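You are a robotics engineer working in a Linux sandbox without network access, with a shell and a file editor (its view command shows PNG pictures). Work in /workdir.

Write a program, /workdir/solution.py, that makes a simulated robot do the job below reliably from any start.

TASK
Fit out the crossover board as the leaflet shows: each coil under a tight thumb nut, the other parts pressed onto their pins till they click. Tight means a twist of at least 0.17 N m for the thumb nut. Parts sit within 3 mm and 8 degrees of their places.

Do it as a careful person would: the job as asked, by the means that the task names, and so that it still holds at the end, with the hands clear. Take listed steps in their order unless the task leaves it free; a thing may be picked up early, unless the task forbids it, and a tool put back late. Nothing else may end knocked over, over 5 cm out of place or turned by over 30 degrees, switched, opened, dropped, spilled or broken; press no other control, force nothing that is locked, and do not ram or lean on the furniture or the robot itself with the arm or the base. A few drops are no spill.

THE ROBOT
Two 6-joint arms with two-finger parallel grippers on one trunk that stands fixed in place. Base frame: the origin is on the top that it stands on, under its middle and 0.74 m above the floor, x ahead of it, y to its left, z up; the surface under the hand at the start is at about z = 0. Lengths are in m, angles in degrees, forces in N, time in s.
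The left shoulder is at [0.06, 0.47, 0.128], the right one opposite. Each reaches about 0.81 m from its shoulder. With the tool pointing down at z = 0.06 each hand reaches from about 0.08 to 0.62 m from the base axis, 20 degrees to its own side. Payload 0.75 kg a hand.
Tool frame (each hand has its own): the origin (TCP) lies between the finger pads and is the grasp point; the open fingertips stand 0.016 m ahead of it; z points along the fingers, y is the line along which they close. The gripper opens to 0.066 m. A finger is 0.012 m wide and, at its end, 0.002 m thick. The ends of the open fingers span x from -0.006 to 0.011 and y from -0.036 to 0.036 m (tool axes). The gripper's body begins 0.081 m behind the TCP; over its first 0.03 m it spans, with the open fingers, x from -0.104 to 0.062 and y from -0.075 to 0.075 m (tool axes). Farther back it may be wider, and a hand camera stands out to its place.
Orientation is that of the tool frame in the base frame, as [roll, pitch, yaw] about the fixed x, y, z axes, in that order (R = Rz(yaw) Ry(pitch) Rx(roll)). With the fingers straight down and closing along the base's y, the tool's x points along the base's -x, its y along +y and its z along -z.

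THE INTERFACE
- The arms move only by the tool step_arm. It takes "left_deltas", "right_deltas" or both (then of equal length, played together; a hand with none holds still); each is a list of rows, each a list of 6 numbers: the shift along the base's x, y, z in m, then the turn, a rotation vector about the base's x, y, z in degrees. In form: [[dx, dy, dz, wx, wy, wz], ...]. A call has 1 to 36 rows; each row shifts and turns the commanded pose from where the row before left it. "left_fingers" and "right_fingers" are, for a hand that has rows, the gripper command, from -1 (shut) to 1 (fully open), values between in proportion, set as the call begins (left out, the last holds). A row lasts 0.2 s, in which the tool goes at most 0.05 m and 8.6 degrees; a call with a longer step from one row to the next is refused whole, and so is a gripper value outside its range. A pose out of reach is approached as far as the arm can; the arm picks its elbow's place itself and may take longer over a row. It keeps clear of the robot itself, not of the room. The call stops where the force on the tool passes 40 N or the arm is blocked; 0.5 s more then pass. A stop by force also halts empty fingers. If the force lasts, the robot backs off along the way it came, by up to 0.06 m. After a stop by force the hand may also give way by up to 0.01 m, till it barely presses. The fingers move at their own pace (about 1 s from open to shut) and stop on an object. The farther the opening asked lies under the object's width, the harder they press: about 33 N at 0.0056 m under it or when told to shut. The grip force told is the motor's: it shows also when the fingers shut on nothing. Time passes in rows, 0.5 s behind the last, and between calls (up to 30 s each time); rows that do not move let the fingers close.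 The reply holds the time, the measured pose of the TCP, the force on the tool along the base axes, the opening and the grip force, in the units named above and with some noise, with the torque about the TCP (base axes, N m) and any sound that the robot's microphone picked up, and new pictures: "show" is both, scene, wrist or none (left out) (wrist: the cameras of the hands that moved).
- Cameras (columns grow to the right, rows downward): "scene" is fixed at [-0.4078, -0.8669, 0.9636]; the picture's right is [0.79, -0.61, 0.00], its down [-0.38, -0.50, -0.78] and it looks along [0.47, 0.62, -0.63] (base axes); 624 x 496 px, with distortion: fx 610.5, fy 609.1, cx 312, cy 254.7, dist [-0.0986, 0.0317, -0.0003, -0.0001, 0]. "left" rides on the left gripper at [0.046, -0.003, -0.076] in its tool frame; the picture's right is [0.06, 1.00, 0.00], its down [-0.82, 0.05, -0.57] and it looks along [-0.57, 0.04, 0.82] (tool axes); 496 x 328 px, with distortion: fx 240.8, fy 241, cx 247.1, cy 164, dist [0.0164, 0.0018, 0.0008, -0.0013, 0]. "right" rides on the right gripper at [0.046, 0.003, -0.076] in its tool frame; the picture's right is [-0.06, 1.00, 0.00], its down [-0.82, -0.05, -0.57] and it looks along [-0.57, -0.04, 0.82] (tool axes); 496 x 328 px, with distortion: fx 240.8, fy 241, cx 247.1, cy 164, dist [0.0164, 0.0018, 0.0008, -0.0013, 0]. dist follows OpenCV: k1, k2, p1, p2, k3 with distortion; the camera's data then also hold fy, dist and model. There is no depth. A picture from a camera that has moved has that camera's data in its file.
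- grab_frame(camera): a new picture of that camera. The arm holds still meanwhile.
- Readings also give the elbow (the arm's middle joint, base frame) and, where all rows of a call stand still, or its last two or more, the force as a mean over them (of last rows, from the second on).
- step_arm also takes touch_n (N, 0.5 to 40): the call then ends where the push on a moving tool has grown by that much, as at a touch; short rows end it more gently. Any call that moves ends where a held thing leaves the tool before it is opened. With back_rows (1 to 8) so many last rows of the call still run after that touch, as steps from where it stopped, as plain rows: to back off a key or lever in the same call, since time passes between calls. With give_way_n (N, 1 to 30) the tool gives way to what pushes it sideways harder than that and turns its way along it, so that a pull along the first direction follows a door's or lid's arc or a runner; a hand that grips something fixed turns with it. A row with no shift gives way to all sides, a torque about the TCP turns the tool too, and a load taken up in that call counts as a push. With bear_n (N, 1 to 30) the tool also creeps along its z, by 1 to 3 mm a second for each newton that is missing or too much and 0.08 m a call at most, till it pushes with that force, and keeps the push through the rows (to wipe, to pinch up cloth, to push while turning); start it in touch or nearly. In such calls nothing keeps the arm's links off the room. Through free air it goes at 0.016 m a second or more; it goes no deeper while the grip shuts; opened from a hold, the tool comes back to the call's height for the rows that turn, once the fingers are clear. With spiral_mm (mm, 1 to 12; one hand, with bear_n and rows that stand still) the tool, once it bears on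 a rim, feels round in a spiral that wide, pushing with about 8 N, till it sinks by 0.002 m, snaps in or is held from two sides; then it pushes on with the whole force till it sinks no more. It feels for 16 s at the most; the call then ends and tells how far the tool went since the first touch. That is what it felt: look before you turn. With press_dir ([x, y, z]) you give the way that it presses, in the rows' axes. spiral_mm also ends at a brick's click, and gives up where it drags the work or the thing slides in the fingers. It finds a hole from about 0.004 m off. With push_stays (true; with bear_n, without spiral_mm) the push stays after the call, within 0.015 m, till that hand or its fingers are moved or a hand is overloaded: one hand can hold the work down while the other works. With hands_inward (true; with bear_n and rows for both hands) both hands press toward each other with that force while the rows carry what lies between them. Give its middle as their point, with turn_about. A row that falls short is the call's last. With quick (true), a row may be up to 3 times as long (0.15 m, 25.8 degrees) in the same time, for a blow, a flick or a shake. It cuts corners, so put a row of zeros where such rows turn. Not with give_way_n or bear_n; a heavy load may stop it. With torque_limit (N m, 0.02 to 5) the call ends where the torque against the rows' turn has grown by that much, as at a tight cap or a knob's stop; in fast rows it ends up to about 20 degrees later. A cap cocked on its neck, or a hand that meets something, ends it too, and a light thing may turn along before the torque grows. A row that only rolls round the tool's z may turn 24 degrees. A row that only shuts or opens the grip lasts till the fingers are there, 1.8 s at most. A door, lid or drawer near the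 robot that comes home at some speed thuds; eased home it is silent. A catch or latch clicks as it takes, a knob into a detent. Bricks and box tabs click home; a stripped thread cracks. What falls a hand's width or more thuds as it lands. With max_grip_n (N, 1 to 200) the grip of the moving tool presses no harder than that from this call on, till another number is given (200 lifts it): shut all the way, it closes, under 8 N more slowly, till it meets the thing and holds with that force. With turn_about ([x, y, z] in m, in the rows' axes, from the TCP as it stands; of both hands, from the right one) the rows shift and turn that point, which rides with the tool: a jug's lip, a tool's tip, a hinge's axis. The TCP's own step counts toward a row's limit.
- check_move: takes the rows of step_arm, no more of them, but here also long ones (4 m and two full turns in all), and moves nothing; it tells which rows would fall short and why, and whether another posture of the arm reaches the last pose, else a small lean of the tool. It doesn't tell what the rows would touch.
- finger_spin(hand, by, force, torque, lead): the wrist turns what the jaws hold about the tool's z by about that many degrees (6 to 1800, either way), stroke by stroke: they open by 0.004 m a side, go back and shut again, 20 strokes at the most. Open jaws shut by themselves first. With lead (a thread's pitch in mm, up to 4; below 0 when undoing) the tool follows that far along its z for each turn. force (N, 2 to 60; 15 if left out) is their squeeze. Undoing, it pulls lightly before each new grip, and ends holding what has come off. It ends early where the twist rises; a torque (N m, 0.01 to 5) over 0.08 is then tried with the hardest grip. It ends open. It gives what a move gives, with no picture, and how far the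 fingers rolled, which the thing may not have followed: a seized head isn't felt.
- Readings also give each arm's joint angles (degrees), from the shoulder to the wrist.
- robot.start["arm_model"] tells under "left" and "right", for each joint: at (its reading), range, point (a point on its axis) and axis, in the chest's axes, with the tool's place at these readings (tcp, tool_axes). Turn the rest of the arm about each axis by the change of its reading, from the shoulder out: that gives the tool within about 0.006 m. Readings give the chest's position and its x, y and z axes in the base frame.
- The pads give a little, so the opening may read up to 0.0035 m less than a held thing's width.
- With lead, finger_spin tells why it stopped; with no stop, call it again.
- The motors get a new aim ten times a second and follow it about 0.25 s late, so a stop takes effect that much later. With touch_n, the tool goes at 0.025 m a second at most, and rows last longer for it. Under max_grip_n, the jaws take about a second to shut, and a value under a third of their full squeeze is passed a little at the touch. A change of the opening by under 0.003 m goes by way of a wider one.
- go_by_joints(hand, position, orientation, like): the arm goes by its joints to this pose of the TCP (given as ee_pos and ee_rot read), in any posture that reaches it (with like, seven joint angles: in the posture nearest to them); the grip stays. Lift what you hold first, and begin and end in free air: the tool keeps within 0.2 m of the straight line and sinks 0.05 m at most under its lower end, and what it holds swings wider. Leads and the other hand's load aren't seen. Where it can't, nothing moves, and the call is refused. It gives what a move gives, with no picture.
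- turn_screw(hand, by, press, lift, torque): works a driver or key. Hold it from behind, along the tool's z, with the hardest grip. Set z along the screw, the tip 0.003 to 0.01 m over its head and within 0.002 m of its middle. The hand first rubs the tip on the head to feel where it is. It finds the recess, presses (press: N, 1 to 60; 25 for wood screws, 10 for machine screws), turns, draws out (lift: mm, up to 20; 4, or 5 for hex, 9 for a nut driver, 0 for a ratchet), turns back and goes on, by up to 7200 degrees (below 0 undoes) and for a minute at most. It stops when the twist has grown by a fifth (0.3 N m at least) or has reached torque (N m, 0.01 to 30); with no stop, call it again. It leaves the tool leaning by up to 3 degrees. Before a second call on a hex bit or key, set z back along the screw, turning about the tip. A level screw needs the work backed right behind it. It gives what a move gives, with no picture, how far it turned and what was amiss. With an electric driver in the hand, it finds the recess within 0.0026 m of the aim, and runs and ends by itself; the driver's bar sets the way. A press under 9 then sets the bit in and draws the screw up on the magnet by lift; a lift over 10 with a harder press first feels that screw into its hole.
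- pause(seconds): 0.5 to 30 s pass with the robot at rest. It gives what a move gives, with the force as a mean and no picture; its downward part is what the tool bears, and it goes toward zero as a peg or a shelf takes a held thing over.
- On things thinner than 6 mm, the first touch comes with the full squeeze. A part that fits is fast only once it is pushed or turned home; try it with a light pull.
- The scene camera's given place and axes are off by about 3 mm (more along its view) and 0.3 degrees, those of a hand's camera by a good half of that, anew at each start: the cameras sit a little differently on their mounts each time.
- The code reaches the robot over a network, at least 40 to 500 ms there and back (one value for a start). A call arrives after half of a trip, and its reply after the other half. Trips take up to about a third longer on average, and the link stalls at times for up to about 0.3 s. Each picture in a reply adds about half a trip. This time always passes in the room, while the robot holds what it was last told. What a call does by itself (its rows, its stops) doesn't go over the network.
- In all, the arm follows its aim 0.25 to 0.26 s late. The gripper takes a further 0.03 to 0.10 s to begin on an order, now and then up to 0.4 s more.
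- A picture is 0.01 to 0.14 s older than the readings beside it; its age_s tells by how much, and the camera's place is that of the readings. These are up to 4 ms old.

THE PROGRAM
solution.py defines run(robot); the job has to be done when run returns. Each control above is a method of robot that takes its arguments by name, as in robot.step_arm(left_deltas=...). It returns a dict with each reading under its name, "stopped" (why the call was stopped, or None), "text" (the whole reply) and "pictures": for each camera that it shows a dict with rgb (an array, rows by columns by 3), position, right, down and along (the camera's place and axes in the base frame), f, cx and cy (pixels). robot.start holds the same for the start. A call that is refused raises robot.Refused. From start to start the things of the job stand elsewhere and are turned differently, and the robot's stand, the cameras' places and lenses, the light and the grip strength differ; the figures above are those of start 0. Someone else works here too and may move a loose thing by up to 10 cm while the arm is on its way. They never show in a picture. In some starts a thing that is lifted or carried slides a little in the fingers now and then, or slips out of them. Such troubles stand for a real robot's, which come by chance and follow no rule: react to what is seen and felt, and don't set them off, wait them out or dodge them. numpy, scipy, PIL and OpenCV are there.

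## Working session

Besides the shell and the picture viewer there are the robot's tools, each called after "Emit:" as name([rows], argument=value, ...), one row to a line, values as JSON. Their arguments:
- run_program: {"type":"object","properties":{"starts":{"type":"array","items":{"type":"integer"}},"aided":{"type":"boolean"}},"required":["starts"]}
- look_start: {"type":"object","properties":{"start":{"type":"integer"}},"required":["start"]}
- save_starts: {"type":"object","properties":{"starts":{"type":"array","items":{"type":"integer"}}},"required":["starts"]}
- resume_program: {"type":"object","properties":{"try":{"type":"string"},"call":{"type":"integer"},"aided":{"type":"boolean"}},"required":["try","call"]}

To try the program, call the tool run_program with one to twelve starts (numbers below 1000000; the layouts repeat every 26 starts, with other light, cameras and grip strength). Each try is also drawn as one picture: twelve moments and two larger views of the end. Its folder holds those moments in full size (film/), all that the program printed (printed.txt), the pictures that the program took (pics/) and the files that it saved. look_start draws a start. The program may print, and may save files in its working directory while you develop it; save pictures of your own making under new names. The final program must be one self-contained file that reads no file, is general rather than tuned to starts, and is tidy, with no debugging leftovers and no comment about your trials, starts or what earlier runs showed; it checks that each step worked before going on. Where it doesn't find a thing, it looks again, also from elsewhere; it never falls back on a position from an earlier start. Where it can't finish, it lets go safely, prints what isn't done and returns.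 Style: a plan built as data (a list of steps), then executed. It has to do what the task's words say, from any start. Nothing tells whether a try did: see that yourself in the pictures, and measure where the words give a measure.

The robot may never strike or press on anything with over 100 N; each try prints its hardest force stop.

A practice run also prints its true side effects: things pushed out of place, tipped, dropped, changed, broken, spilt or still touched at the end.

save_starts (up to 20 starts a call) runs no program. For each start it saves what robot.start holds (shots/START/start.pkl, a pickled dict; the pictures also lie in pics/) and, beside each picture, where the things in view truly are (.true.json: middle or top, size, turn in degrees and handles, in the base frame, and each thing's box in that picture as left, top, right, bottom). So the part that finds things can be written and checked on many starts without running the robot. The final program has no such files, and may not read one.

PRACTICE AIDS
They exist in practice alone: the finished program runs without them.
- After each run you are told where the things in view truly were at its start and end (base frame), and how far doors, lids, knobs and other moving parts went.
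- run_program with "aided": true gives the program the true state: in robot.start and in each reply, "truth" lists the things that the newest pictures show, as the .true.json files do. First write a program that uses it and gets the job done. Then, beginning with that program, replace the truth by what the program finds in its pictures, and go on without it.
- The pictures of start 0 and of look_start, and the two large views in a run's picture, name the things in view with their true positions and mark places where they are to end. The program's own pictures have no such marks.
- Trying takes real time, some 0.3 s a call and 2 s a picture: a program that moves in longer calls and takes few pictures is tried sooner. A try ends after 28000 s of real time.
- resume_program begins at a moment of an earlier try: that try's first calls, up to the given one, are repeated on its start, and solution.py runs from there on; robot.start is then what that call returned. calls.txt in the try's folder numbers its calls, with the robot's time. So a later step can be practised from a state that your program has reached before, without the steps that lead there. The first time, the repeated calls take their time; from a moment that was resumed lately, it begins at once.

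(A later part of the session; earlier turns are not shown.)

```bash
cd /workdir; cat src/b_board.py src/c_arm.py
```

```text
# ---------------------------------------------------------------- the board

BOARD_SIZE = np.array([0.300, 0.170])
BOARD_TOP = 0.022
# The white outlines, in mm from the board's middle: x, y and a radius or a length and a width.
PRINT = {"L1": (-108, 42, 28.1), "L2": (-32, 42, 22.05), "L3": (32, 42, 17.05),
         "R1": (80, 42, 25.2, 16.15), "R2": (124, 42, 25.2, 16.15),
         "C1": (-115, -20, 31.25, 31.15), "C2": (-62, -20, 25.15, 25.15), "C3": (-5, -20, 37.1, 21.15),
         "C4": (52, -20, 29.15, 17.15), "F1": (110, -20, 23.2, 16.15),
         "IN": (-75, -66, 41.15, 19.3), "OUT": (75, -66, 41.15, 19.3)}


def print_lines(step=2.0):
    """Points along the white outlines and their tangents, in the board's frame."""
    points, tangents = [], []
    for x, y, *size in PRINT.values():
        if len(size) == 1:
            angles = np.arange(0, 2 * np.pi, step / size[0])
            points.append((x, y) + size[0] * np.c_[np.cos(angles), np.sin(angles)])
            tangents.append(np.c_[-np.sin(angles), np.cos(angles)])
            continue
        for across in np.array([(1, 0), (0, 1), (-1, 0), (0, -1)]):
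            along = across[::-1]
            half = abs(along @ size) / 2 - 2
            run = np.linspace(-half, half, int(2 * half / step) + 1)
            points.append((x, y) + across * size / 2 + run[:, None] * along)
            tangents.append(np.tile(along, (len(run), 1)))
    return np.pad(np.vstack(points) * MM, ((0, 0), (0, 1))), np.pad(np.vstack(tangents), ((0, 0), (0, 1)))


PRINT_POINTS, PRINT_TANGENTS = print_lines()


def search_board(view, guess, reach, yaws, cell):
    """The board's pose within a reach and some yaws of the guess, by its green face and its white print."""
    red, green, blue = np.moveaxis(view.smooth, 2, 0)
    is_green = np.clip(((green - np.maximum(red, blue)) / (green + 10) - 0.08) * 12, -1, 1) * view.free
    lines = np.minimum(cv2.morphologyEx(view.smooth.min(2), cv2.MORPH_TOPHAT, np.ones((7, 7), np.uint8)), 40) / 40
    lines = (lines - cv2.GaussianBlur(lines, (0, 0), 4)) * view.free
    margin, steps = round(0.016 / cell), round(reach / cell)
    half = np.round(BOARD_SIZE / 2 / cell).astype(int) + margin
    face = -np.ones(2 * half[::-1] + 1, np.float32)
    face[margin:-margin, margin:-margin] = 1
    drawn = np.zeros_like(face)
    spots = np.round(PRINT_POINTS[:, :2] / cell).astype(int) + half
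    drawn[spots[:, 1], spots[:, 0]] = 1
    drawn = cv2.GaussianBlur(drawn, (0, 0), 1.0)
    xs, ys = (np.arange(-n - steps, n + steps + 1) * cell for n in half)
    grid = np.stack([*np.meshgrid(xs, ys), np.zeros((len(ys), len(xs)))], -1)
    best = (-np.inf, None)
    for yaw in yaws:
        frame = guess @ standing(0, 0, 0, yaw)
        pixels = view.project(transform(frame, grid))
        score = (cv2.matchTemplate(view.sample(is_green, pixels), face / face.size, cv2.TM_CCORR)
                 + cv2.matchTemplate(view.sample(lines, pixels), drawn / drawn.sum(), cv2.TM_CCORR))
        _, top, _, (column, row) = cv2.minMaxLoc(score)
        if top > best[0]:
            best = (top, frame @ pose(((column - steps) * cell, (row - steps) * cell, 0)))
    return best[1]


def fit_print(view, board, spread, hidden=None, reaches=(5, 4, 3, 2, 1.5)):
    """The camera's pose that lays the board's print on the picture's white lines.

    Returns that pose, how many points of the print agree with it, and its covariance.
    """
    points = transform(board, PRINT_POINTS)
    tangents = PRINT_TANGENTS @ board[:3, :3].T
    shown = view.sees(view.project(points)) if hidden is None else view.sees(view.project(points)) & ~hidden(points)
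    points, tangents = points[shown], tangents[shown]
    white = np.ascontiguousarray(view.smooth.min(2))
    change, agreeing, covariance = np.zeros(6), 0, np.diag(spread ** 2)
    for reach in reaches if len(points) else ():
        pixels, normals = view.normals(points, tangents, moved(view.camera, change[:3], change[3:]))
        offsets = np.arange(-reach, reach + 0.1, 0.5)
        line = pixels[:, None] + offsets[:, None] * normals[:, None]
        left, middle, right = (view.sample(white, line + d * normals[:, None]) for d in (-3, 0, 3))
        offset, best, good = peaks((2 * middle - left - right) * (np.minimum(left, right) > 0), offsets)
        good &= (middle - np.maximum(left, right))[np.arange(len(best)), best] > 15
        found = pixels + offset[:, None] * normals

        def errors(c):
            return ((view.project(points, moved(view.camera, c[:3], c[3:])) - found) * normals).sum(1)[good]

        change, covariance = fit_pose(errors, change, spread, reach / 4)
        agreeing = int((abs(errors(change)) < 0.5).sum())
    return moved(view.camera, change[:3], change[3:]), agreeing, covariance


def sight_board(view, guess):
    """The camera's pose in the board's frame, though its given tilt be some degrees off, or None."""
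    given = view.camera
    for pitch, roll in sorted(product((0, -3, 3, -6, 6), (0, -4, 4)), key=norm):
        view.camera = given @ pose(turn=(pitch * DEG, roll * DEG, 0))
        board = search_board(view, guess, 0.06, np.arange(-12, 12.1, 1.5) * DEG, 2 * MM)
        camera, agreeing, _ = fit_print(view, board, np.array([0.02] * 3 + [0.1] * 3), reaches=(7, 6, 5, 4, 3, 2, 1.5))
        if agreeing > max(120, 0.65 * view.sees(view.project(transform(board, PRINT_POINTS), camera)).sum()):
            return inv(board) @ camera
    return None


# ---------------------------------------------------------------- the arms

FULL_OPENING = 0.066
STILL = [0.0] * 6
TOOL_AXES = np.array([[0, 0, 1, 0], [0, 1, 0, 0], [-1, 0, 0, 0], [0, 0, 0, 1.0]])


class Setback(Exception):
    """Something went otherwise than planned; the step can be tried again."""


class Arm:
    """One arm: its kinematics, the errors of its readings, and its motions between true poses.

    Its angles are the waist's azimuth, the dips of the upper arm and of the forearm against it,
    and the wrist's roll, pitch and roll.
    """

    def __init__(self, robot, side):
        self.robot, self.side, self.reply = robot, side, robot.start
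        model = robot.start["arm_model"][side]
        points = np.array(model["point"])
        self.shoulder = points[1] + robot.start["chest position"]
        self.upper, self.fore = norm(points[3] - points[1]), norm(points[5] - points[3])
        self.hand = norm(model["tcp"] - points[5])
        self.ranges = np.array(model["range"])[[0, 1, 3, 4, 5, 6]] * DEG
        self.zeros = np.array([0, *(np.array(model["at"])[[1, 3]] * DEG - self.angles(self.reading())[1:3]), 0, 0, 0])
        self.offsets = np.zeros(6)
        self.told_mount = self.mount = inv(self.reading()) @ View(robot.start["pictures"][side]).told
        self.load = None
        self.held = None

    # Kinematics.

    def forward(self, angles):
        frame = pose(self.shoulder, (0, 0, angles[0])) @ pose(turn=(0, angles[1], 0))
        frame = frame @ pose((self.upper, 0, 0), (0, angles[2], 0)) @ pose((self.fore, 0, 0), (angles[3], 0, 0))
        return frame @ pose(turn=(0, angles[4], 0)) @ pose((self.hand, 0, 0), (angles[5], 0, 0)) @ TOOL_AXES

    def wrist(self, tool):
        return tool[:3, 3] - self.hand * tool[:3, 2] - self.shoulder

    def angles(self, tool):
        x, y, z = self.wrist(tool)
        span = min(norm((x, y, z)), self.upper + self.fore - 1e-6)
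        bend = np.arccos((span ** 2 - self.upper ** 2 - self.fore ** 2) / (2 * self.upper * self.fore))
        dip = -np.arctan2(z, np.hypot(x, y)) - np.arcsin(self.fore * np.sin(bend) / span)
        azimuth = np.arctan2(y, x)
        rest = (pose(turn=(0, 0, azimuth)) @ pose(turn=(0, dip + bend, 0))).T @ tool @ TOOL_AXES.T
        return np.array([azimuth, dip, bend, np.arctan2(rest[1, 0], -rest[2, 0]),
                         np.arccos(np.clip(rest[0, 0], -1, 1)), np.arctan2(rest[0, 1], rest[0, 2])])

    def slack(self, tool):
        """How far the pose is within reach, in m; a degree to a joint's end counts as a mm."""
        angles = self.angles(tool) - self.offsets + self.zeros
        joints = min((angles - self.ranges[:, 0]).min(), (self.ranges[:, 1] - angles).min()) / DEG - 3
        return min(joints * MM, self.upper + self.fore - 3 * MM - norm(self.wrist(tool)))

    def within_reach(self, tool):
        """The pose, drawn toward the shoulder as far as needed."""
        wrist = self.wrist(tool)
        radius = np.sqrt((self.upper + self.fore - 0.012) ** 2 - wrist[2] ** 2)
        return moved(tool, -max(0, norm(wrist[:2]) - radius) * unit(wrist * (1, 1, 0)))

    def between(self, start, end):
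        """Poses on the straight line from one pose to another, with the wrist's joints turning evenly."""
        first, last = self.angles(start), self.angles(end)
        count = int(max(norm(end[:3, 3] - start[:3, 3]) / 0.038, abs(last - first).max() / (7 * DEG))) + 1
        path = []
        for share in np.arange(1, count + 1) / count:
            tool = self.forward(first + share * (last - first))
            tool[:3, 3] = start[:3, 3] + share * (end[:3, 3] - start[:3, 3])
            path.append(self.within_reach(tool))
        return path

    def reading(self):
        turn = Rotation.from_euler("xyz", self.reply[self.side + "_ee_rot"], degrees=True).as_rotvec()
        return pose(self.reply[self.side + "_ee_pos"], turn)

    def corrected(self, reading):
        return self.forward(self.angles(reading) + self.offsets)

    def tool(self):
        """The tool's true pose."""
        return self.corrected(self.reading())

    def opening(self):
        return self.reply[self.side + "_grip_width"]

    # Calls.

    def step(self, rows, opening=None, **options):
        """Plays rows of shifts and turns; with an opening, the fingers go there."""
        rows = [[*map(float, row[:3]), *map(float, np.degrees(row[3:]))] for row in rows]
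        if opening is not None:
            options[self.side + "_fingers"] = float(np.clip(2 * opening / FULL_OPENING - 1, -1, 1))
        self.reply = self.robot.step_arm(**{self.side + "_deltas": rows}, **options)
        return self.reply

    def rows_through(self, path, pace):
        """Rows from the present pose through true poses, none longer than the pace or 8 degrees."""
        rows, last = [], self.reading()
        for tool in path:
            goal = self.forward(self.angles(tool) - self.offsets)
            change = difference(goal, last)
            count = int(max(norm(change[:3]) / pace, norm(change[3:]) / (8 * DEG))) + 1
            rows += [change / count] * count
            last = goal
        return rows

    def follow(self, path, pace=0.04, **options):
        """Moves through true poses, in free air."""
        rows = self.rows_through(path, pace) + [STILL]
        for first in range(0, len(rows), 36):
            if self.step(rows[first:first + 36], **options)["stopped"]:
                raise Setback(self.reply["stopped"])

    def settle(self, goal, within=1.0 * MM, tries=5):
        """Works off what the joints' friction has left between the tool and a goal close by."""
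        for _ in range(tries):
            error = difference(goal, self.tool())
            if norm(error[:2]) < within and abs(error[2]) < 1.5 * within and norm(error[3:]) < 1.2 * DEG:
                return
            self.follow([goal], pace=0.01)

    def look(self):
        """A picture from the hand, with the camera's pose as well as it is known."""
        view = View(self.robot.grab_frame(camera=self.side)["pictures"][self.side])
        view.opening = self.opening()
        self.place_view(view)
        return view

    def place_view(self, view):
        view.tool = self.corrected(view.told @ inv(self.told_mount))
        view.camera = view.tool @ self.mount
        view.mask_fingers(self.mount)


def calibrate(arms, sightings, board):
    """Fits the arms' joint offsets and the board's pose to the cameras' poses as seen from the board."""
    spread = np.array([0.7, 0.7, 0.7, 3, 2, 5] * len(arms)) * DEG
    read = [arm.angles(view.told @ inv(arm.told_mount)) for arm, view, _ in sightings]

    def errors(values):
        frame = standing(*values[:2], BOARD_TOP, values[2])
        offsets = dict(zip(arms, values[3:].reshape(-1, 6)))
        misses = [difference(frame @ seen, arm.forward(angles + offsets[arm]) @ arm.mount)
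                  for (arm, _, seen), angles in zip(sightings, read)]
        return np.r_[np.ravel(np.array(misses) / ([0.6 * MM] * 3 + [0.15 * DEG] * 3)), values[3:] / spread]

    start = np.r_[board[:2, 3], yaw_of(board), np.ravel([arm.offsets for arm in arms])]
    fit = least_squares(errors, start, loss="soft_l1", f_scale=2.0, x_scale=0.01)
    for arm, offsets in zip(arms, fit.x[3:].reshape(-1, 6)):
        arm.offsets = offsets
    return standing(*fit.x[:2], BOARD_TOP, fit.x[2]), np.median(abs(fit.fun))
```

```bash
cd /workdir; cat src/d_shape.py src/e_find.py
```

```text
# ---------------------------------------------------------------- shapes

class Prism:
    """An upright convex solid, given in mm: a box (length, width) or a cylinder (diameter)."""

    def __init__(self, size, low, high, colour=None):
        self.round, self.colour = len(size) == 1, colour
        self.low, self.high = low * MM, high * MM
        angles = np.arange(32) * np.pi / 16
        corners = np.c_[np.cos(angles), np.sin(angles)] if self.round else np.array([(1, 1), (-1, 1), (-1, -1), (1, -1)])
        self.corners = np.pad(corners * size * MM / 2, ((0, 0), (0, 1)))
        self.sides = np.roll(self.corners, -1, 0) - self.corners
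        self.normals = np.vstack([unit(np.cross(self.sides, UP)), UP, -UP])
        self.limits = np.r_[(self.normals[:-2] * self.corners).sum(1), self.high, -self.low]

    def distance(self, points):
        """How far the points lie outside it, at the least."""
        return (points @ self.normals.T - self.limits).max(-1)

    def hides(self, points, eye):
        start, end = points @ self.normals.T - self.limits + 0.1 * MM, self.normals @ eye - self.limits
        crossing = start / np.where(abs(start - end) < 1e-9, 1e-9, start - end)
        enters = np.where(start > 0, np.where(end > 0, 1, crossing), 0).max(1)
        return enters < np.where((start <= 0) & (end > 0), crossing, 1).min(1)

    def edges(self, step):
        """Rows of a point on an edge, its tangent and the normals of the two faces that meet there."""
        rows = []
        for index, (corner, side, normal) in enumerate(zip(self.corners, self.sides, self.normals)):
            for (height, cap), share in product(((self.high, UP), (self.low, -UP)), shares(norm(side), step)):
                rows.append((corner + share * side + height * UP, unit(side), normal, cap))
            for share in shares(self.high - self.low, step):
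                height = self.low + share * (self.high - self.low)
                rows.append((corner + height * UP, UP, normal, self.normals[:-2][index - 1]))
        return np.array(rows)

    def patches(self):
        """Rows of a point on a face, clear of its edges, and the face's normal."""
        middles = (self.corners + self.sides / 2)[::3 if self.round else 1]
        spots = np.vstack([middles] + [middles + share * self.sides for share in (-0.3, 0.3) if not self.round])
        normals = np.resize(self.normals[:-2:3 if self.round else 1], spots.shape)
        rows = [(spots * share + height * UP, 0 * spots + cap)
                for share in (0.5, 0.72) for height, cap in ((self.high, UP), (self.low, -UP))]
        if self.high - self.low > 4 * MM:
            rows += [(spots + (self.low + share * (self.high - self.low)) * UP, normals) for share in (0.3, 0.5, 0.7)]
        return np.vstack([np.stack(row, 1) for row in rows])


def shares(length, step):
    count = max(1, round(length / step))
    return (np.arange(count) + 0.5) / count


class Shape:
    """Prisms on a common upright axis, whose origin is the middle of the underside."""

    def __init__(self, *prisms, step=2.5 * MM):
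        self.prisms = prisms
        edges, patches = [p.edges(step) for p in prisms], [p.patches() for p in prisms]
        self.edges, self.patches = np.vstack(edges), np.vstack(patches)
        self.is_smooth = np.concatenate([p.round & (e[:, 1, 2] > 0.5) for p, e in zip(prisms, edges)])
        self.colours = np.concatenate([[p.colour] * len(rows) for p, rows in zip(prisms, patches)])
        self.size = np.ptp(self.edges[:, 0], axis=0)

    def distance(self, points):
        return np.min([prism.distance(points) for prism in self.prisms], 0)

    def hides(self, points, eye):
        return np.any([prism.hides(points, eye) for prism in self.prisms], 0)

    def outline(self, frame, view):
        """The edge points that the view shows, their tangents, and which of them are on a silhouette."""
        eye = transform(inv(frame), view.camera[:3, 3])
        facing = np.einsum("nfk,nk->nf", self.edges[:, 2:], eye - self.edges[:, 0]) > 0
        rim = facing[:, 0] != facing[:, 1]
        shown = np.flatnonzero(rim | (facing[:, 0] & ~self.is_smooth))
        shown = shown[~self.hides(self.edges[shown, 0], eye)]
        return self.edges[shown, 0], self.edges[shown, 1], rim[shown]

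    def faces(self, frame, view):
        """The points on its faces that the view shows, and their colours."""
        eye = transform(inv(frame), view.camera[:3, 3])
        facing = (self.patches[:, 1] * unit(eye - self.patches[:, 0])).sum(1) > 0.35
        shown = np.flatnonzero(facing & self.colours.astype(bool))
        shown = shown[~self.hides(self.patches[shown, 0], eye)]
        return self.patches[shown, 0], self.colours[shown]


@dataclass
class Kind:
    """A kind of part, with its length, width and height where it is gripped."""
    shape: Shape
    size: np.ndarray
    grips: tuple        # heights of the fingertips over its underside, the best first
    period: float       # the turn after which it looks the same, or 0 if it is round
    is_box: bool = False


def block(length, width, height, colour):
    shape = Shape(Prism((length - 0.6, width - 0.5), 0, height - 1.3, colour))
    return Kind(shape, np.array([length, width, height]) * MM, (8 * MM, max(height - 12, 9) * MM), np.pi, True)


def can(foot, diameter, height, colour):
    shape = Shape(Prism((foot, foot), 0, 3.5, "black"), Prism((diameter - 0.3,), 3.5, height - 1.7, colour),
                  Prism((diameter - 5.6,), height - 0.3, height - 0.1, "metal"))
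    return Kind(shape, np.array([diameter, diameter, height]) * MM, (11 * MM, (height - 15) * MM), np.pi / 2)


def coil(diameter, height):
    shape = Shape(Prism((diameter,), 0, 1, "black"), Prism((diameter - 0.8,), 1, height - 1, "copper"),
                  Prism((diameter,), height - 1, height, "black"), Prism((7.5,), height, height + 0.2))
    return Kind(shape, np.array([diameter, diameter, height]) * MM, (max(height - 16, 4) * MM,), 0)


def nut():
    shape = Shape(Prism((12,), 0, 4.5), Prism((24.7,), 4.5, 11.2, "brass"), Prism((6.8,), 11.6, 11.8))
    return Kind(shape, np.array([25, 25, 13]) * MM, (3 * MM,), 0)


KINDS = {"large coil": coil(52, 28), "medium coil": coil(40, 22), "small coil": coil(30, 16), "thumb nut": nut(),
         "cement resistor": block(22, 13, 34, "white"), "black capacitor": can(22, 20, 36, "black"),
         "blue capacitor": can(28, 26, 48, "blue"), "red capacitor": block(26, 14, 23, "red"),
         "yellow capacitor": block(34, 18, 28, "yellow"), "tweeter fuse": block(20, 13, 24, "orange"),
         "terminal strip": block(38, 16, 20, "grey")}


# ---------------------------------------------------------------- finding things

EDGE_CONTRAST = 0.05
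LEAFLET_WIDTH = 0.42
# The least and the most redness, blueness and brightness of each colour: see View.tints.
COLOURS = {"table": ((-0.05, -0.04, -0.9), (0.04, 0.05, 0.6)), "black": ((-0.05, -0.18, -4.0), (0.2, 0.05, -0.55)),
           "copper": ((0.35, -0.9, -1.7), (0.8, -0.3, 0.1)), "brass": ((0.19, -0.7, -1.0), (0.42, -0.28, 0.7)),
           "grey": ((0.07, -0.14, -0.8), (0.17, -0.06, 0.3)), "white": ((0.1, -0.2, -0.4), (0.2, -0.09, 0.8)),
           "metal": ((0.06, -0.17, -0.5), (0.18, -0.06, 0.9)), "red": ((0.55, -0.28, -1.5), (1.7, 0.0, 0.3)),
           "orange": ((0.45, -1.25, -0.9), (0.95, -0.4, 0.4)), "yellow": ((0.15, -1.8, -1.0), (0.4, -0.75, 0.5)),
           "blue": ((-0.55, 0.2, -1.6), (-0.12, 0.65, -0.1)), "green": ((-1.0, -0.7, -1.8), (-0.03, -0.13, 0.5))}


def likeness(view, pixels, colours):
    """How well the pixels have these colours, from 0 to 1."""
    low, high = np.moveaxis([COLOURS[colour] for colour in colours], 1, 0)
    tints = view.sample(view.tints, pixels)
    return np.clip(1 - (np.maximum(low - tints, tints - high) / (0.04, 0.04, 0.2)).max(-1), 0, 1)


def contrast(view, pixels, normals):
    """How sharply the colour changes across the edges at these pixels, less its change along them."""
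    slopes = view.sample(view.slopes, pixels)
    across = normals[..., :1] * slopes[..., :3] + normals[..., 1:] * slopes[..., 3:]
    along = normals[..., 1:] * slopes[..., :3] - normals[..., :1] * slopes[..., 3:]
    return norm(across, axis=-1) - norm(along, axis=-1)


def fit_shape(shape, guess, views, spread, reaches=(4, 3, 2, 1.5)):
    """The pose near the guess that lays the shape's edges on those in the views.

    The spread is that of a shift and a turn in the outer axes, about the shape's middle.
    """
    middle = pose(shape.size[2] / 2 * UP)
    change = np.zeros(6)

    def placed(c):
        return moved(guess @ middle, c[:3], c[3:]) @ inv(middle)

    for reach in reaches:
        frame, matches = placed(change), []
        offsets = np.arange(-reach - 0.5, reach + 0.6, 0.5)
        for view in views:
            points, tangents, rim = shape.outline(frame, view)
            pixels, normals = view.normals(transform(frame, points), tangents @ frame[:3, :3].T)
            strength = contrast(view, pixels[:, None] + offsets[:, None] * normals[:, None], normals[:, None])
            offset, best, good = peaks(strength * (1 - 0.4 * (offsets / reach) ** 2 * (reach > 2)), offsets)
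            weight = np.clip(strength[np.arange(len(best)), best] / EDGE_CONTRAST - 0.3, 0, 1) * np.where(rim, 1, 0.6)
            matches.append((view, points, pixels + offset[:, None] * normals, normals * (weight * good)[:, None]))

        def errors(c):
            return np.concatenate([((view.project(transform(placed(c), points)) - found) * normals).sum(1)
                                   for view, points, found, normals in matches])

        change, _ = fit_pose(errors, change, spread, reach / 3, rounds=2)
    return placed(change)


def support(shape, frame, view, shifts=np.zeros((1, 3)), slack=1.0):
    """For each shift of the shape: the shares of its edges and of its colours that the view bears out."""
    points, tangents, rim = shape.outline(frame, view)
    points = transform(frame, points)
    normals = view.normals(points, tangents @ frame[:3, :3].T)[1]
    pixels = view.project(points + shifts[:, None])
    strength = np.max([contrast(view, pixels + d * normals, normals) for d in (-slack, 0, slack)], 0)
    edges = np.average(np.clip(strength / EDGE_CONTRAST, 0, 1), axis=1, weights=np.where(rim, 1, 0.3))
    spots, colours = shape.faces(frame, view)
    return edges, likeness(view, view.project(transform(frame, spots) + shifts[:, None]), colours).mean(1)


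def level_grid(middle, reach, cell):
    """Points of a level grid about the middle, in rows along x."""
    xs, ys = (np.arange(-round(r / cell), round(r / cell) + 1) * cell for r in np.broadcast_to(reach, 2))
    return np.stack([*np.meshgrid(xs, ys), np.zeros((len(ys), len(xs)))], -1) + middle


def views_of(views, point, radii):
    """The three nearest views that show all of an upright cylinder of these half sizes about the point."""
    rims = np.array([(np.cos(a), np.sin(a), z) for a in np.arange(8) * np.pi / 4 for z in (-1, 1)])
    whole = [view for view in views if view.sees(view.project(point + rims * radii[[0, 0, 2]])).mean() > 0.85]
    return sorted(whole, key=lambda view: norm(view.camera[:3, 3] - point))[:3]


def spots_of_things(views, grid, allowed):
    """The places on the grid, best first, where the views agree that something covers the table or the board."""
    total, count = -0.1, 0.1
    for view in views:
        pixels = view.project(grid + 0.01 * UP)
        weight = view.sees(pixels) * np.clip((0.3 / norm(grid - view.camera[:3, 3], axis=-1)) ** 2, 0, 1)
        bare = np.maximum(likeness(view, pixels, ["table"]), likeness(view, pixels, ["green"]))
        total += weight * np.log(1 - 0.85 * bare)
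        count += weight
    covered = (np.clip(np.exp(total / count) - 0.4, 0, 1) * allowed).astype(np.float32)
    cell = grid[0, 1, 0] - grid[0, 0, 0]
    blurred = sum(cv2.GaussianBlur(covered, (0, 0), width / cell) for width in (5 * MM, 11 * MM))
    tops = (blurred == cv2.dilate(blurred, np.ones((2 * round(0.01 / cell) + 1,) * 2))) & (blurred > 0.15)
    return grid[tops][np.argsort(-blurred[tops])]


def find_at(shape, views, spot, turns):
    """The best pose of the shape near a spot on a level face, among some turns, and its score up to 1."""
    views = views_of(views, spot + shape.size[2] / 2 * UP, shape.size / 2)
    shifts = level_grid(0, 12.5 * MM, 2.5 * MM).reshape(-1, 3)
    starts = []
    for turn in turns if views else ():
        frame = pose(spot) @ turn
        slack = max(1.0, 0.8 * MM * views[0].lens[0, 0] / norm(views[0].camera[:3, 3] - spot))
        edges, colours = np.mean([support(shape, frame, view, shifts, slack) for view in views[:2]], 0)
        if not starts and colours.max() < 0.3:
            break
        starts.append(((edges + colours).max(), moved(frame, shifts[(edges + colours).argmax()])))
    results = [(0.0, None)]
    for _, frame in sorted(starts, key=lambda start: -start[0])[:2]:
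        frame = fit_shape(shape, frame, views, np.array([4 * MM, 4 * MM, 0.3 * MM, 1e-4, 1e-4, 8 * DEG]))
        edges, colours = np.mean([support(shape, frame, view) for view in views], 0)[:, 0]
        results.append((edges * (0.3 + 0.7 * colours), frame))
    return max(results, key=lambda result: result[0])


def find_leaflet(views, grid):
    """The middle of the leaflet's lower edge, with x pointing behind it: the bare table ends there."""
    bare = np.max([likeness(view, pixels, ["table"]) * view.sees(pixels)
                   for view, pixels in ((view, view.project(grid)) for view in views)], 0).astype(np.float32)
    cell = grid[0, 1, 0] - grid[0, 0, 0]
    best = (-np.inf, None)
    for yaw in np.arange(-25, 25.1, 1) * DEG:
        x, y, _ = np.moveaxis(transform(standing(0, 0, 0, -yaw), level_grid(0, (0.15, 0.27), cell)), 2, 0)
        near = (abs(x) < 0.03) & (abs(y) < LEAFLET_WIDTH / 2 + 0.03)
        under = near & (x > 0) & (abs(y) < LEAFLET_WIDTH / 2)
        pattern = (near.astype(np.float32) - 2 * under) / near.sum()
        score = cv2.filter2D(2 * bare - 1, -1, pattern.astype(np.float32), borderType=cv2.BORDER_CONSTANT)
        _, top, _, (column, row) = cv2.minMaxLoc(score, (grid[..., 0] > 0.41).astype(np.uint8))
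        if top > best[0]:
            best = (top, standing(*grid[row, column], yaw))
    return best[1] if best[0] > 0.6 else None
```

```bash
cd /workdir; cat src/f_bench.py src/g_job.py
```

```text
# ---------------------------------------------------------------- the bench

TIP = 17 * MM           # from the TCP to the fingertips
PAD = 2 * MM            # the middle of the pads along the tool's x
CRUISE = 0.117          # the TCP's height on its way
STUDS = {"L1": 42, "L2": 36, "L3": 30}
TABLE_MIDDLE, TABLE_REACH = np.array([0.335, 0, 0]), np.array([0.385, 0.58])
FINGER_HULL = np.array([(x, y, 17 - up) for up in range(0, 67, 6)
                        for x in (-1.5 - 0.37 * up, 4, 9 + 0.19 * up) for y in (0, 2 + 0.49 * up)]) * MM
BODY_HULL = np.array([(x, side * y, z) for z in (-75, -110, -150) for side in (-1, 1) for x, y in (
    (-106, 0), (-106, 20), (-80, 40), (-55, 60), (-30, 78), (0, 78), (30, 78), (58, 54), (85, 30), (85, 0))]) * MM


@dataclass(eq=False)
class Part:
    name: str
    frame: np.ndarray
    place: str = None       # where it has been fitted

    @property
    def kind(self):
        return KINDS[self.name]

    @property
    def middle(self):
        return transform(self.frame, self.kind.size[2] / 2 * UP)


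def solid(size, low, high):
    return Shape(Prism(size, low, high), step=1.0)


class Bench:
    """Where everything is, as far as it has been seen."""

    def __init__(self, arms):
        self.board = self.leaflet = None
        self.parts = []
        self.fixtures = [(solid((104,), 0, 55), pose()), (solid((80,), 0, 100), pose()),
                         (solid((50,), 0, 600), pose((0, 0, 0.09), (0, -18 * DEG, 0)))]
        for arm in arms:
            foot = pose(arm.shoulder * (1, 1, 0))
            self.fixtures += [(solid((215,), 0, 25), foot), (solid((140,), 0, 150), foot)]

    def set_board(self, board):
        self.board = board
        self.fixtures += [(solid((310, 180), -22, 0), board), (solid((356, 26), -22, -15), board)]
        self.fixtures += [(solid((6,), 0, height), self.place(name)) for name, height in STUDS.items()]

    def set_leaflet(self, leaflet):
        self.leaflet = leaflet
        self.fixtures.append((solid((330, 430), -200, 0), leaflet @ pose(turn=(0, -60 * DEG, 0)) @ pose((0.16, 0, 0))))

    def place(self, name):
        return self.board @ pose(np.array([*PRINT[name][:2], 0]) * MM)

    def level(self, points):
        """The height of the board or the table under the points."""
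        return BOARD_TOP * (abs(transform(inv(self.board), points)[..., :2]) < BOARD_SIZE / 2).all(-1)

    def grid(self, middle, reach, cell):
        """Points on the table and the board, and at which of them a part's middle could be."""
        grid = level_grid(middle * (1, 1, 0), reach, cell)
        grid[..., 2] = self.level(grid)
        room = np.min([shape.distance(transform(inv(frame), grid + 5 * MM * UP)) for shape, frame in self.fixtures], 0)
        return grid, (room > 3 * MM) & (abs(grid - TABLE_MIDDLE)[..., :2] < TABLE_REACH).all(-1)

    def clearance(self, tool, opening, but=None):
        """The least distance of the gripper from everything but the table and one part."""
        points = transform(tool, np.vstack([BODY_HULL] + [on_finger(FINGER_HULL, side, opening) for side in (-1, 1)]))
        near = [(part.kind.shape, part.frame) for part in self.parts
                if part is not but and norm(part.middle - tool[:3, 3]) < 0.12]
        return min(shape.distance(transform(inv(frame), points)).min() for shape, frame in self.fixtures + near)

    def hides(self, points, eye):
        """Which of the points are behind a part."""
        return np.any([part.kind.shape.hides(transform(inv(part.frame), points), transform(inv(part.frame), eye))
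                       for part in self.parts], 0)

    def identify(self, views, spots, wanted):
        """Adds the parts that stand at the spots, at most as many of each name as are wanted."""
        finds = []
        for spot, name in product(spots, set(wanted)):
            period = KINDS[name].period
            turns = [standing(0, 0, 0, yaw) for yaw in np.arange(0, period or 0.1, 15 * DEG)]
            finds.append((*find_at(KINDS[name].shape, views, spot, turns), name))
        wanted = list(wanted)
        for score, frame, name in sorted(finds, key=lambda find: -find[0]):
            part = Part(name, frame)
            if score > 0.5 and name in wanted and all(norm((part.middle - p.middle)[:2]) > 0.018 for p in self.parts):
                self.parts.append(part)
                wanted.remove(name)


# ---------------------------------------------------------------- the job

@dataclass
class Step:
    action: str
    name: str
    place: str


PLAN = [Step("slide_on", "large coil", "L1"), Step("slide_on", "medium coil", "L2"), Step("slide_on", "small coil", "L3"),
        Step("screw_on", "thumb nut", "L1"), Step("screw_on", "thumb nut", "L2"), Step("screw_on", "thumb nut", "L3"),
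        Step("press_on", "cement resistor", "R1"), Step("press_on", "cement resistor", "R2"),
        Step("press_on", "black capacitor", "C2"), Step("press_on", "blue capacitor", "C1"),
        Step("press_on", "red capacitor", "C4"), Step("press_on", "yellow capacitor", "C3"),
        Step("press_on", "tweeter fuse", "F1"),
        Step("press_on", "terminal strip", "IN"), Step("press_on", "terminal strip", "OUT")]

# The left hand's views, mirrored for the right: of the board (x and y from its middle, z, heading,
# lean), and of the table (distance from the shoulder, azimuth, lean).
BOARD_VIEWS = [(0.0, 0.06, 0.14, 0, -10), (-0.02, 0.12, 0.13, -70, 0), (0.01, 0.0, 0.11, -90, 0), (-0.03, 0.05, 0.11, 50, 0)]
TABLE_VIEWS = ([(0.42, azimuth, -12) for azimuth in (-70, -50, -30, -10, 8)]
               + [(0.22, azimuth, -18) for azimuth in (5, -18, -40, -62, -84, -105)])
HANDOVER = pose((0, -62 * MM, 0))   # a bare spot of the board that both hands reach
TIGHT = 0.3                         # N m


@dataclass
class Grasp:
    arm: Arm
    held: np.ndarray    # the part's pose in the tool's frame
    width: float
    cost: float

    @property
    def opening(self):
        return min(self.width + 11 * MM, FULL_OPENING)

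    def tool(self, frame):
        return frame @ inv(self.held)


class Job:
    def __init__(self, robot):
        self.robot = robot
        self.arms = [Arm(robot, side) for side in ("left", "right")]
        self.bench = Bench(self.arms)

    # Getting about.

    def travel(self, arm, goal, **options):
        """Moves the hand to the goal over everything, by way of its home if something is in between."""
        for other in self.arms:
            if other is not arm and norm((other.tool() - self.home(other))[:3, 3]) > 0.04:
                self.go(other, self.home(other))
        self.go(arm, goal, **options)

    @staticmethod
    def home(arm):
        return pointing_down((0.28, 0.85 * arm.shoulder[1], 0.16), 0)

    def go(self, arm, goal, **options):
        start, end = (raised(tool, max(0, CRUISE - tool[2, 3])) for tool in (arm.tool(), goal))
        start, end = arm.within_reach(start), arm.within_reach(end)
        hub = np.array([0.27, 0.4 * arm.shoulder[1], max(start[2, 3], end[2, 3])])
        stops = [moved(tool, hub - tool[:3, 3], (0, 0, arm.angles(pointing_down(hub, 0))[0] - arm.angles(tool)[0]))
                 for tool in (start, end)]
        paths = [[tool for a, b in zip(way, way[1:]) for tool in arm.between(a, b)]
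                 for way in ([start, end], [start, stops[0], end], [start, stops[1], end], [start, *stops, end])]
        path = max(paths, key=lambda tools: min(
            [0.02] + [self.bench.clearance(tool, arm.opening(), arm.load) for tool in tools[:-1]]))
        arm.follow([start, *path, goal], **options)

    def look_from(self, arm, tool):
        self.travel(arm, arm.within_reach(tool), opening=FULL_OPENING)
        return arm.look()

    # Finding things.

    def find_board(self):
        """Finds the board and calibrates both arms on its print."""
        for arm in self.arms:
            self.go(arm, self.home(arm))
        scene = View(self.robot.grab_frame(camera="scene")["pictures"]["scene"])
        board = search_board(scene, standing(0.3, 0, BOARD_TOP, -90 * DEG), 0.2, np.arange(-30, 31, 3) * DEG, 3 * MM)
        sightings = []
        for arm in self.arms:
            side = np.sign(arm.shoulder[1])
            views = [self.look_from(arm, pointing_down((board[0, 3] + x, board[1, 3] + side * y, z),
                                                       side * heading * DEG, lean * DEG))
                     for x, y, z, heading, lean in BOARD_VIEWS]
            arm.mount = find_mount(views, arm.told_mount)
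            for view in views:
                arm.place_view(view)
            seen = [(arm, view, sight_board(view, board)) for view in views]
            seen = [sighting for sighting in seen if sighting[2] is not None]
            if len(seen) < 2:
                raise Setback("the board's print was not found")
            sightings += seen
        self.bench.set_board(calibrate(self.arms, sightings, board)[0])

    def survey(self):
        """Looks over the whole table for the leaflet and for the parts that are missing."""
        views = []
        for arm, (radius, azimuth, lean) in product(self.arms[::-1], TABLE_VIEWS):
            heading = np.sign(arm.shoulder[1]) * azimuth * DEG
            position = arm.shoulder * (1, 1, 0) + (radius * np.cos(heading), radius * np.sin(heading), 0.22)
            views.append(self.look_from(arm, pointing_down(position, heading, lean * DEG)))
        if self.bench.leaflet is None:
            leaflet = find_leaflet(views, level_grid(TABLE_MIDDLE, TABLE_REACH, 4 * MM))
            if leaflet is not None:
                self.bench.set_leaflet(leaflet)
        self.identify(views, TABLE_MIDDLE, TABLE_REACH)

    def identify(self, views, middle, reach):
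        wanted = [step.name for step in PLAN]
        for part in self.bench.parts:
            wanted.remove(part.name)
        spots = spots_of_things(views, *self.bench.grid(middle, reach, 4 * MM))
        spots = [spot for spot in spots if all(norm((spot - part.middle)[:2]) > 0.015 for part in self.bench.parts)]
        self.bench.identify(views, spots, wanted)

    def search_near(self, point):
        """Looks for missing parts round a point."""
        arm = self.arms[int(point[1] < 0)]
        outward = np.arctan2(*(point - arm.shoulder)[1::-1])
        views = []
        for heading in outward + np.array([-100, -35, 35, 100]) * DEG:
            tool = arm.within_reach(pointing_down((*point[:2], 0.17), heading, -15 * DEG) @ pose((0.07, 0, 0)))
            if self.bench.clearance(tool, FULL_OPENING) > 0.01 and arm.slack(tool) > 0:
                views.append(self.look_from(arm, tool))
        if views:
            self.identify(views, point, 0.16)

    def loose_part(self, name):
        for searched in range(3):
            loose = [part for part in self.bench.parts if part.name == name and part.place is None]
            if loose:
                return loose[0]
            self.survey()
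        raise Setback("it was not found")

    # Choosing a grasp.

    def grasps(self, part):
        """The ways to grip the part where it is, the best first."""
        kind, grasps = part.kind, []
        step = 90 if kind.period else 20
        for arm, turn, lean, (rank, grip) in product(self.arms, range(0, 360, step), (0, 15, -15, 30, -30),
                                                     enumerate(kind.grips)):
            tips = pointing_down(grip * UP, turn * DEG, lean * DEG)
            lengthwise = kind.is_box and turn % 180 != 0
            grasp = Grasp(arm, inv(tips @ pose((-PAD * bool(kind.period), 0, -TIP))), kind.size[int(not lengthwise)],
                          rank + 3 * lengthwise + abs(lean) / 5)
            grasp.cost += self.cost(grasp, part, part.frame)
            if np.isfinite(grasp.cost):
                grasps.append(grasp)
        return sorted(grasps, key=lambda grasp: grasp.cost)

    def cost(self, grasp, part, frame):
        """How awkward the grasp is with the part at this pose; infinite if it can't be done."""
        tool = grasp.tool(frame)
        slack = min(grasp.arm.slack(tool), grasp.arm.slack(raised(tool, 0.04)))
        if slack < 8 * MM:
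            return np.inf
        room = self.bench.clearance(tool, grasp.opening, part)
        if room < 1 * MM:
            return np.inf
        return (max(0, 12 - room / MM) ** 2 / 8 + max(0, 25 - slack / MM) / 3
                + abs(grasp.arm.angles(tool)[5]) / np.pi)

    def goals(self, part, frame):
        return [frame @ standing(0, 0, 0, yaw) for yaw in np.arange(0, 6.2, part.kind.period or 30 * DEG)]

    def choose(self, part, place):
        """A grasp and where it takes the part: to its place if one does, else to the handover."""
        grasps = self.grasps(part)
        upright = [grasp for grasp in grasps if grasp.held[2, 2] < -0.99]
        for candidates, frame in ((upright, place), (grasps, self.bench.board @ HANDOVER)):
            ways = [(grasp.cost + self.cost(grasp, part, goal), grasp, goal)
                    for grasp in candidates[:24] for goal in self.goals(part, frame)]
            cost, grasp, goal = min(ways, key=lambda way: way[0], default=(np.inf, None, None))
            if cost < (12 if frame is place and self.bench.level(part.middle) == 0 else np.inf):
                return grasp, goal, frame is place
        raise Setback("there is no room to grip it")

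    # Handling.

    def fetch(self, part, place):
        """Ends with the part in a hand that can put it on its place. Returns the arm and the part's goal."""
        for _ in range(6):
            grasp, goal, is_last = self.choose(part, place)
            if not self.inspect(grasp, part):
                continue
            self.grip(grasp, part)
            if is_last:
                return grasp.arm, goal
            self.set_down(grasp.arm, goal)
        raise Setback("it could not be brought to its place")

    def inspect(self, grasp, part):
        """Finds the part's exact pose from above. Tells whether the grasp still suits it."""
        view = self.look_from(grasp.arm, raised(grasp.tool(part.frame), part.kind.size[2] + 0.035))
        yaws = (0, -12, 12) if part.kind.period else (0,)
        turns = [moved(part.frame, -part.frame[:3, 3], yaw * DEG * UP) for yaw in yaws]
        score, frame = find_at(part.kind.shape, [view], part.frame[:3, 3], turns)
        if score < 0.55:
            self.bench.parts.remove(part)
            self.search_near(part.middle)
            raise Setback("it was no longer there")
        shift = norm((frame - part.frame)[:3, 3])
        part.frame = frame
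        return shift < 0.012 and np.isfinite(self.cost(grasp, part, frame))

    def grip(self, grasp, part):
        arm, tool = grasp.arm, grasp.tool(part.frame)
        above = raised(tool, part.kind.size[2] + 8 * MM - (tool[2, 3] - TIP - part.frame[2, 3]))
        arm.follow([above], pace=0.01, opening=grasp.opening)
        arm.settle(above)
        arm.follow([tool], pace=0.005, touch_n=10)
        arm.settle(tool, tries=2)
        arm.step([STILL], opening=0, max_grip_n=200)
        if abs(arm.opening() + 1.2 * MM - grasp.width) > 2.5 * MM:
            arm.step([STILL], opening=grasp.opening)
            raise Setback("the fingers missed it")
        arm.load, arm.held = part, inv(arm.tool()) @ part.frame
        arm.held[1, 3] = 0

    def hover(self, arm, goal, height):
        """Brings the held part over its goal. Returns the tool's pose that puts it there."""
        part = arm.load
        over = raised(goal @ inv(arm.held), height + 8 * MM)
        self.travel(arm, over)
        view = arm.look()
        believed = view.camera
        arm.held = self.in_hand(arm, view)
        part.frame = view.tool @ arm.held
        camera, agreeing, _ = fit_print(view, self.bench.board, np.array([3 * MM] * 3 + [0.6 * DEG] * 3),
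                                        lambda points: self.bench.hides(points, believed[:3, 3]))
        tool = (believed @ inv(camera) if agreeing > 30 else np.eye(4)) @ goal @ inv(arm.held)
        arm.follow([raised(tool, height)], pace=0.01)
        arm.settle(raised(tool, height), within=0.7 * MM)
        return tool

    def in_hand(self, arm, view):
        """The held part's pose in the tool's frame, from the hand's picture."""
        close = copy(view)
        close.camera, close.free = arm.mount, np.ones_like(view.free)
        spread = np.array([3 * MM, 0.4 * MM, 3 * MM, 1 * DEG, 6 * DEG, 2 * DEG])
        return fit_shape(arm.load.kind.shape, arm.held, [close], spread, (10, 7, 5, 3, 2, 1.5))

    def release(self, arm):
        """Opens the fingers a little and takes them straight up."""
        part, tool = arm.load, arm.tool()
        part.frame, arm.load = tool @ arm.held, None
        arm.step([STILL], opening=min(arm.opening() + 11 * MM, FULL_OPENING))
        arm.follow([raised(tool, part.kind.size[2] + 0.03)], pace=0.015)

    def lower(self, arm, tool, force=6):
        """Goes down toward a pose till something bears. Returns how far above the pose that is."""
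        arm.step(arm.rows_through([raised(tool, -4 * MM)], 0.005), touch_n=force)
        return arm.tool()[2, 3] - tool[2, 3]

    def set_down(self, arm, goal):
        part = arm.load
        self.lower(arm, self.hover(arm, goal, 8 * MM))
        self.release(arm)
        part.frame = standing(*part.frame[:2, 3], goal[2, 3], yaw_of(part.frame))

    def feel_in(self, arm, force):
        return arm.step([STILL] * 2, bear_n=force, spiral_mm=3, press_dir=[0, 0, -1])

    # The three kinds of step.

    def slide_on(self, arm, goal, step):
        tool = self.hover(arm, goal, (STUDS[step.place] + 4) * MM)
        if self.lower(arm, tool) > 5 * MM:
            self.feel_in(arm, 8)
            if self.lower(arm, tool) > 5 * MM:
                raise Setback("it did not go onto its stud")
        self.release(arm)

    def screw_on(self, arm, goal, step):
        tool = self.hover(arm, goal, 18 * MM)
        if self.lower(arm, tool) > 12 * MM:
            self.feel_in(arm, 6)
        width = arm.opening()
        for stroke in range(14):
            reply = self.roll(arm, 165 * DEG, opening=0, torque_limit=TIGHT, bear_n=3)
            if reply["stopped"]:
                arm.step([STILL] * 3)
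                break
            arm.step([STILL], opening=width + 10 * MM)
            self.roll(arm, -165 * DEG)
            arm.step([STILL], opening=0)
        self.release(arm)

    def roll(self, arm, angle, **options):
        turn = angle - arm.angles(arm.reading())[5]
        count = int(abs(turn) / (20 * DEG)) + 1
        return arm.step([np.r_[0, 0, 0, arm.reading()[:3, 2] * turn / count]] * count + [STILL], **options)

    def press_on(self, arm, goal, step):
        part = arm.load
        for attempt in range(4):
            tool = self.hover(arm, goal, 10 * MM)
            if "snap" in self.feel_in(arm, 25)["text"]:
                self.release(arm)
                return
            arm.follow([raised(arm.tool(), 0.03)], pace=0.01)
            if part.kind.period == np.pi / 2:
                grasp = Grasp(arm, arm.held, arm.opening(), 0)
                goal = min((goal @ standing(0, 0, 0, yaw) for yaw in (-np.pi / 2, np.pi / 2)),
                           key=lambda frame: self.cost(grasp, part, frame))
        raise Setback("it did not click")

    def do(self, step):
        part = self.loose_part(step.name)
        place = self.bench.place(step.place)
        if step.action == "screw_on":
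            place = raised(place, (STUDS[step.place] - 14) * MM)
        arm, goal = self.fetch(part, place)
        getattr(self, step.action)(arm, goal, step)
        part.place, part.frame = step.place, goal

    def recover(self):
        for arm in self.arms:
            if arm.load is not None and arm.opening() < 5 * MM:
                part, arm.load = arm.load, None
                self.bench.parts.remove(part)
                self.search_near(arm.tool()[:3, 3])
            elif arm.load is not None:
                self.set_down(arm, self.bench.board @ HANDOVER)


def run(robot):
    job = Job(robot)
    job.find_board()
    job.survey()
    for step in PLAN:
        for _ in range(3):
            try:
                job.do(step)
                break
            except Setback as setback:
                print(f"{step.name} for {step.place}: {setback}")
                job.recover()
    for arm in job.arms:
        job.go(arm, job.home(arm))
```

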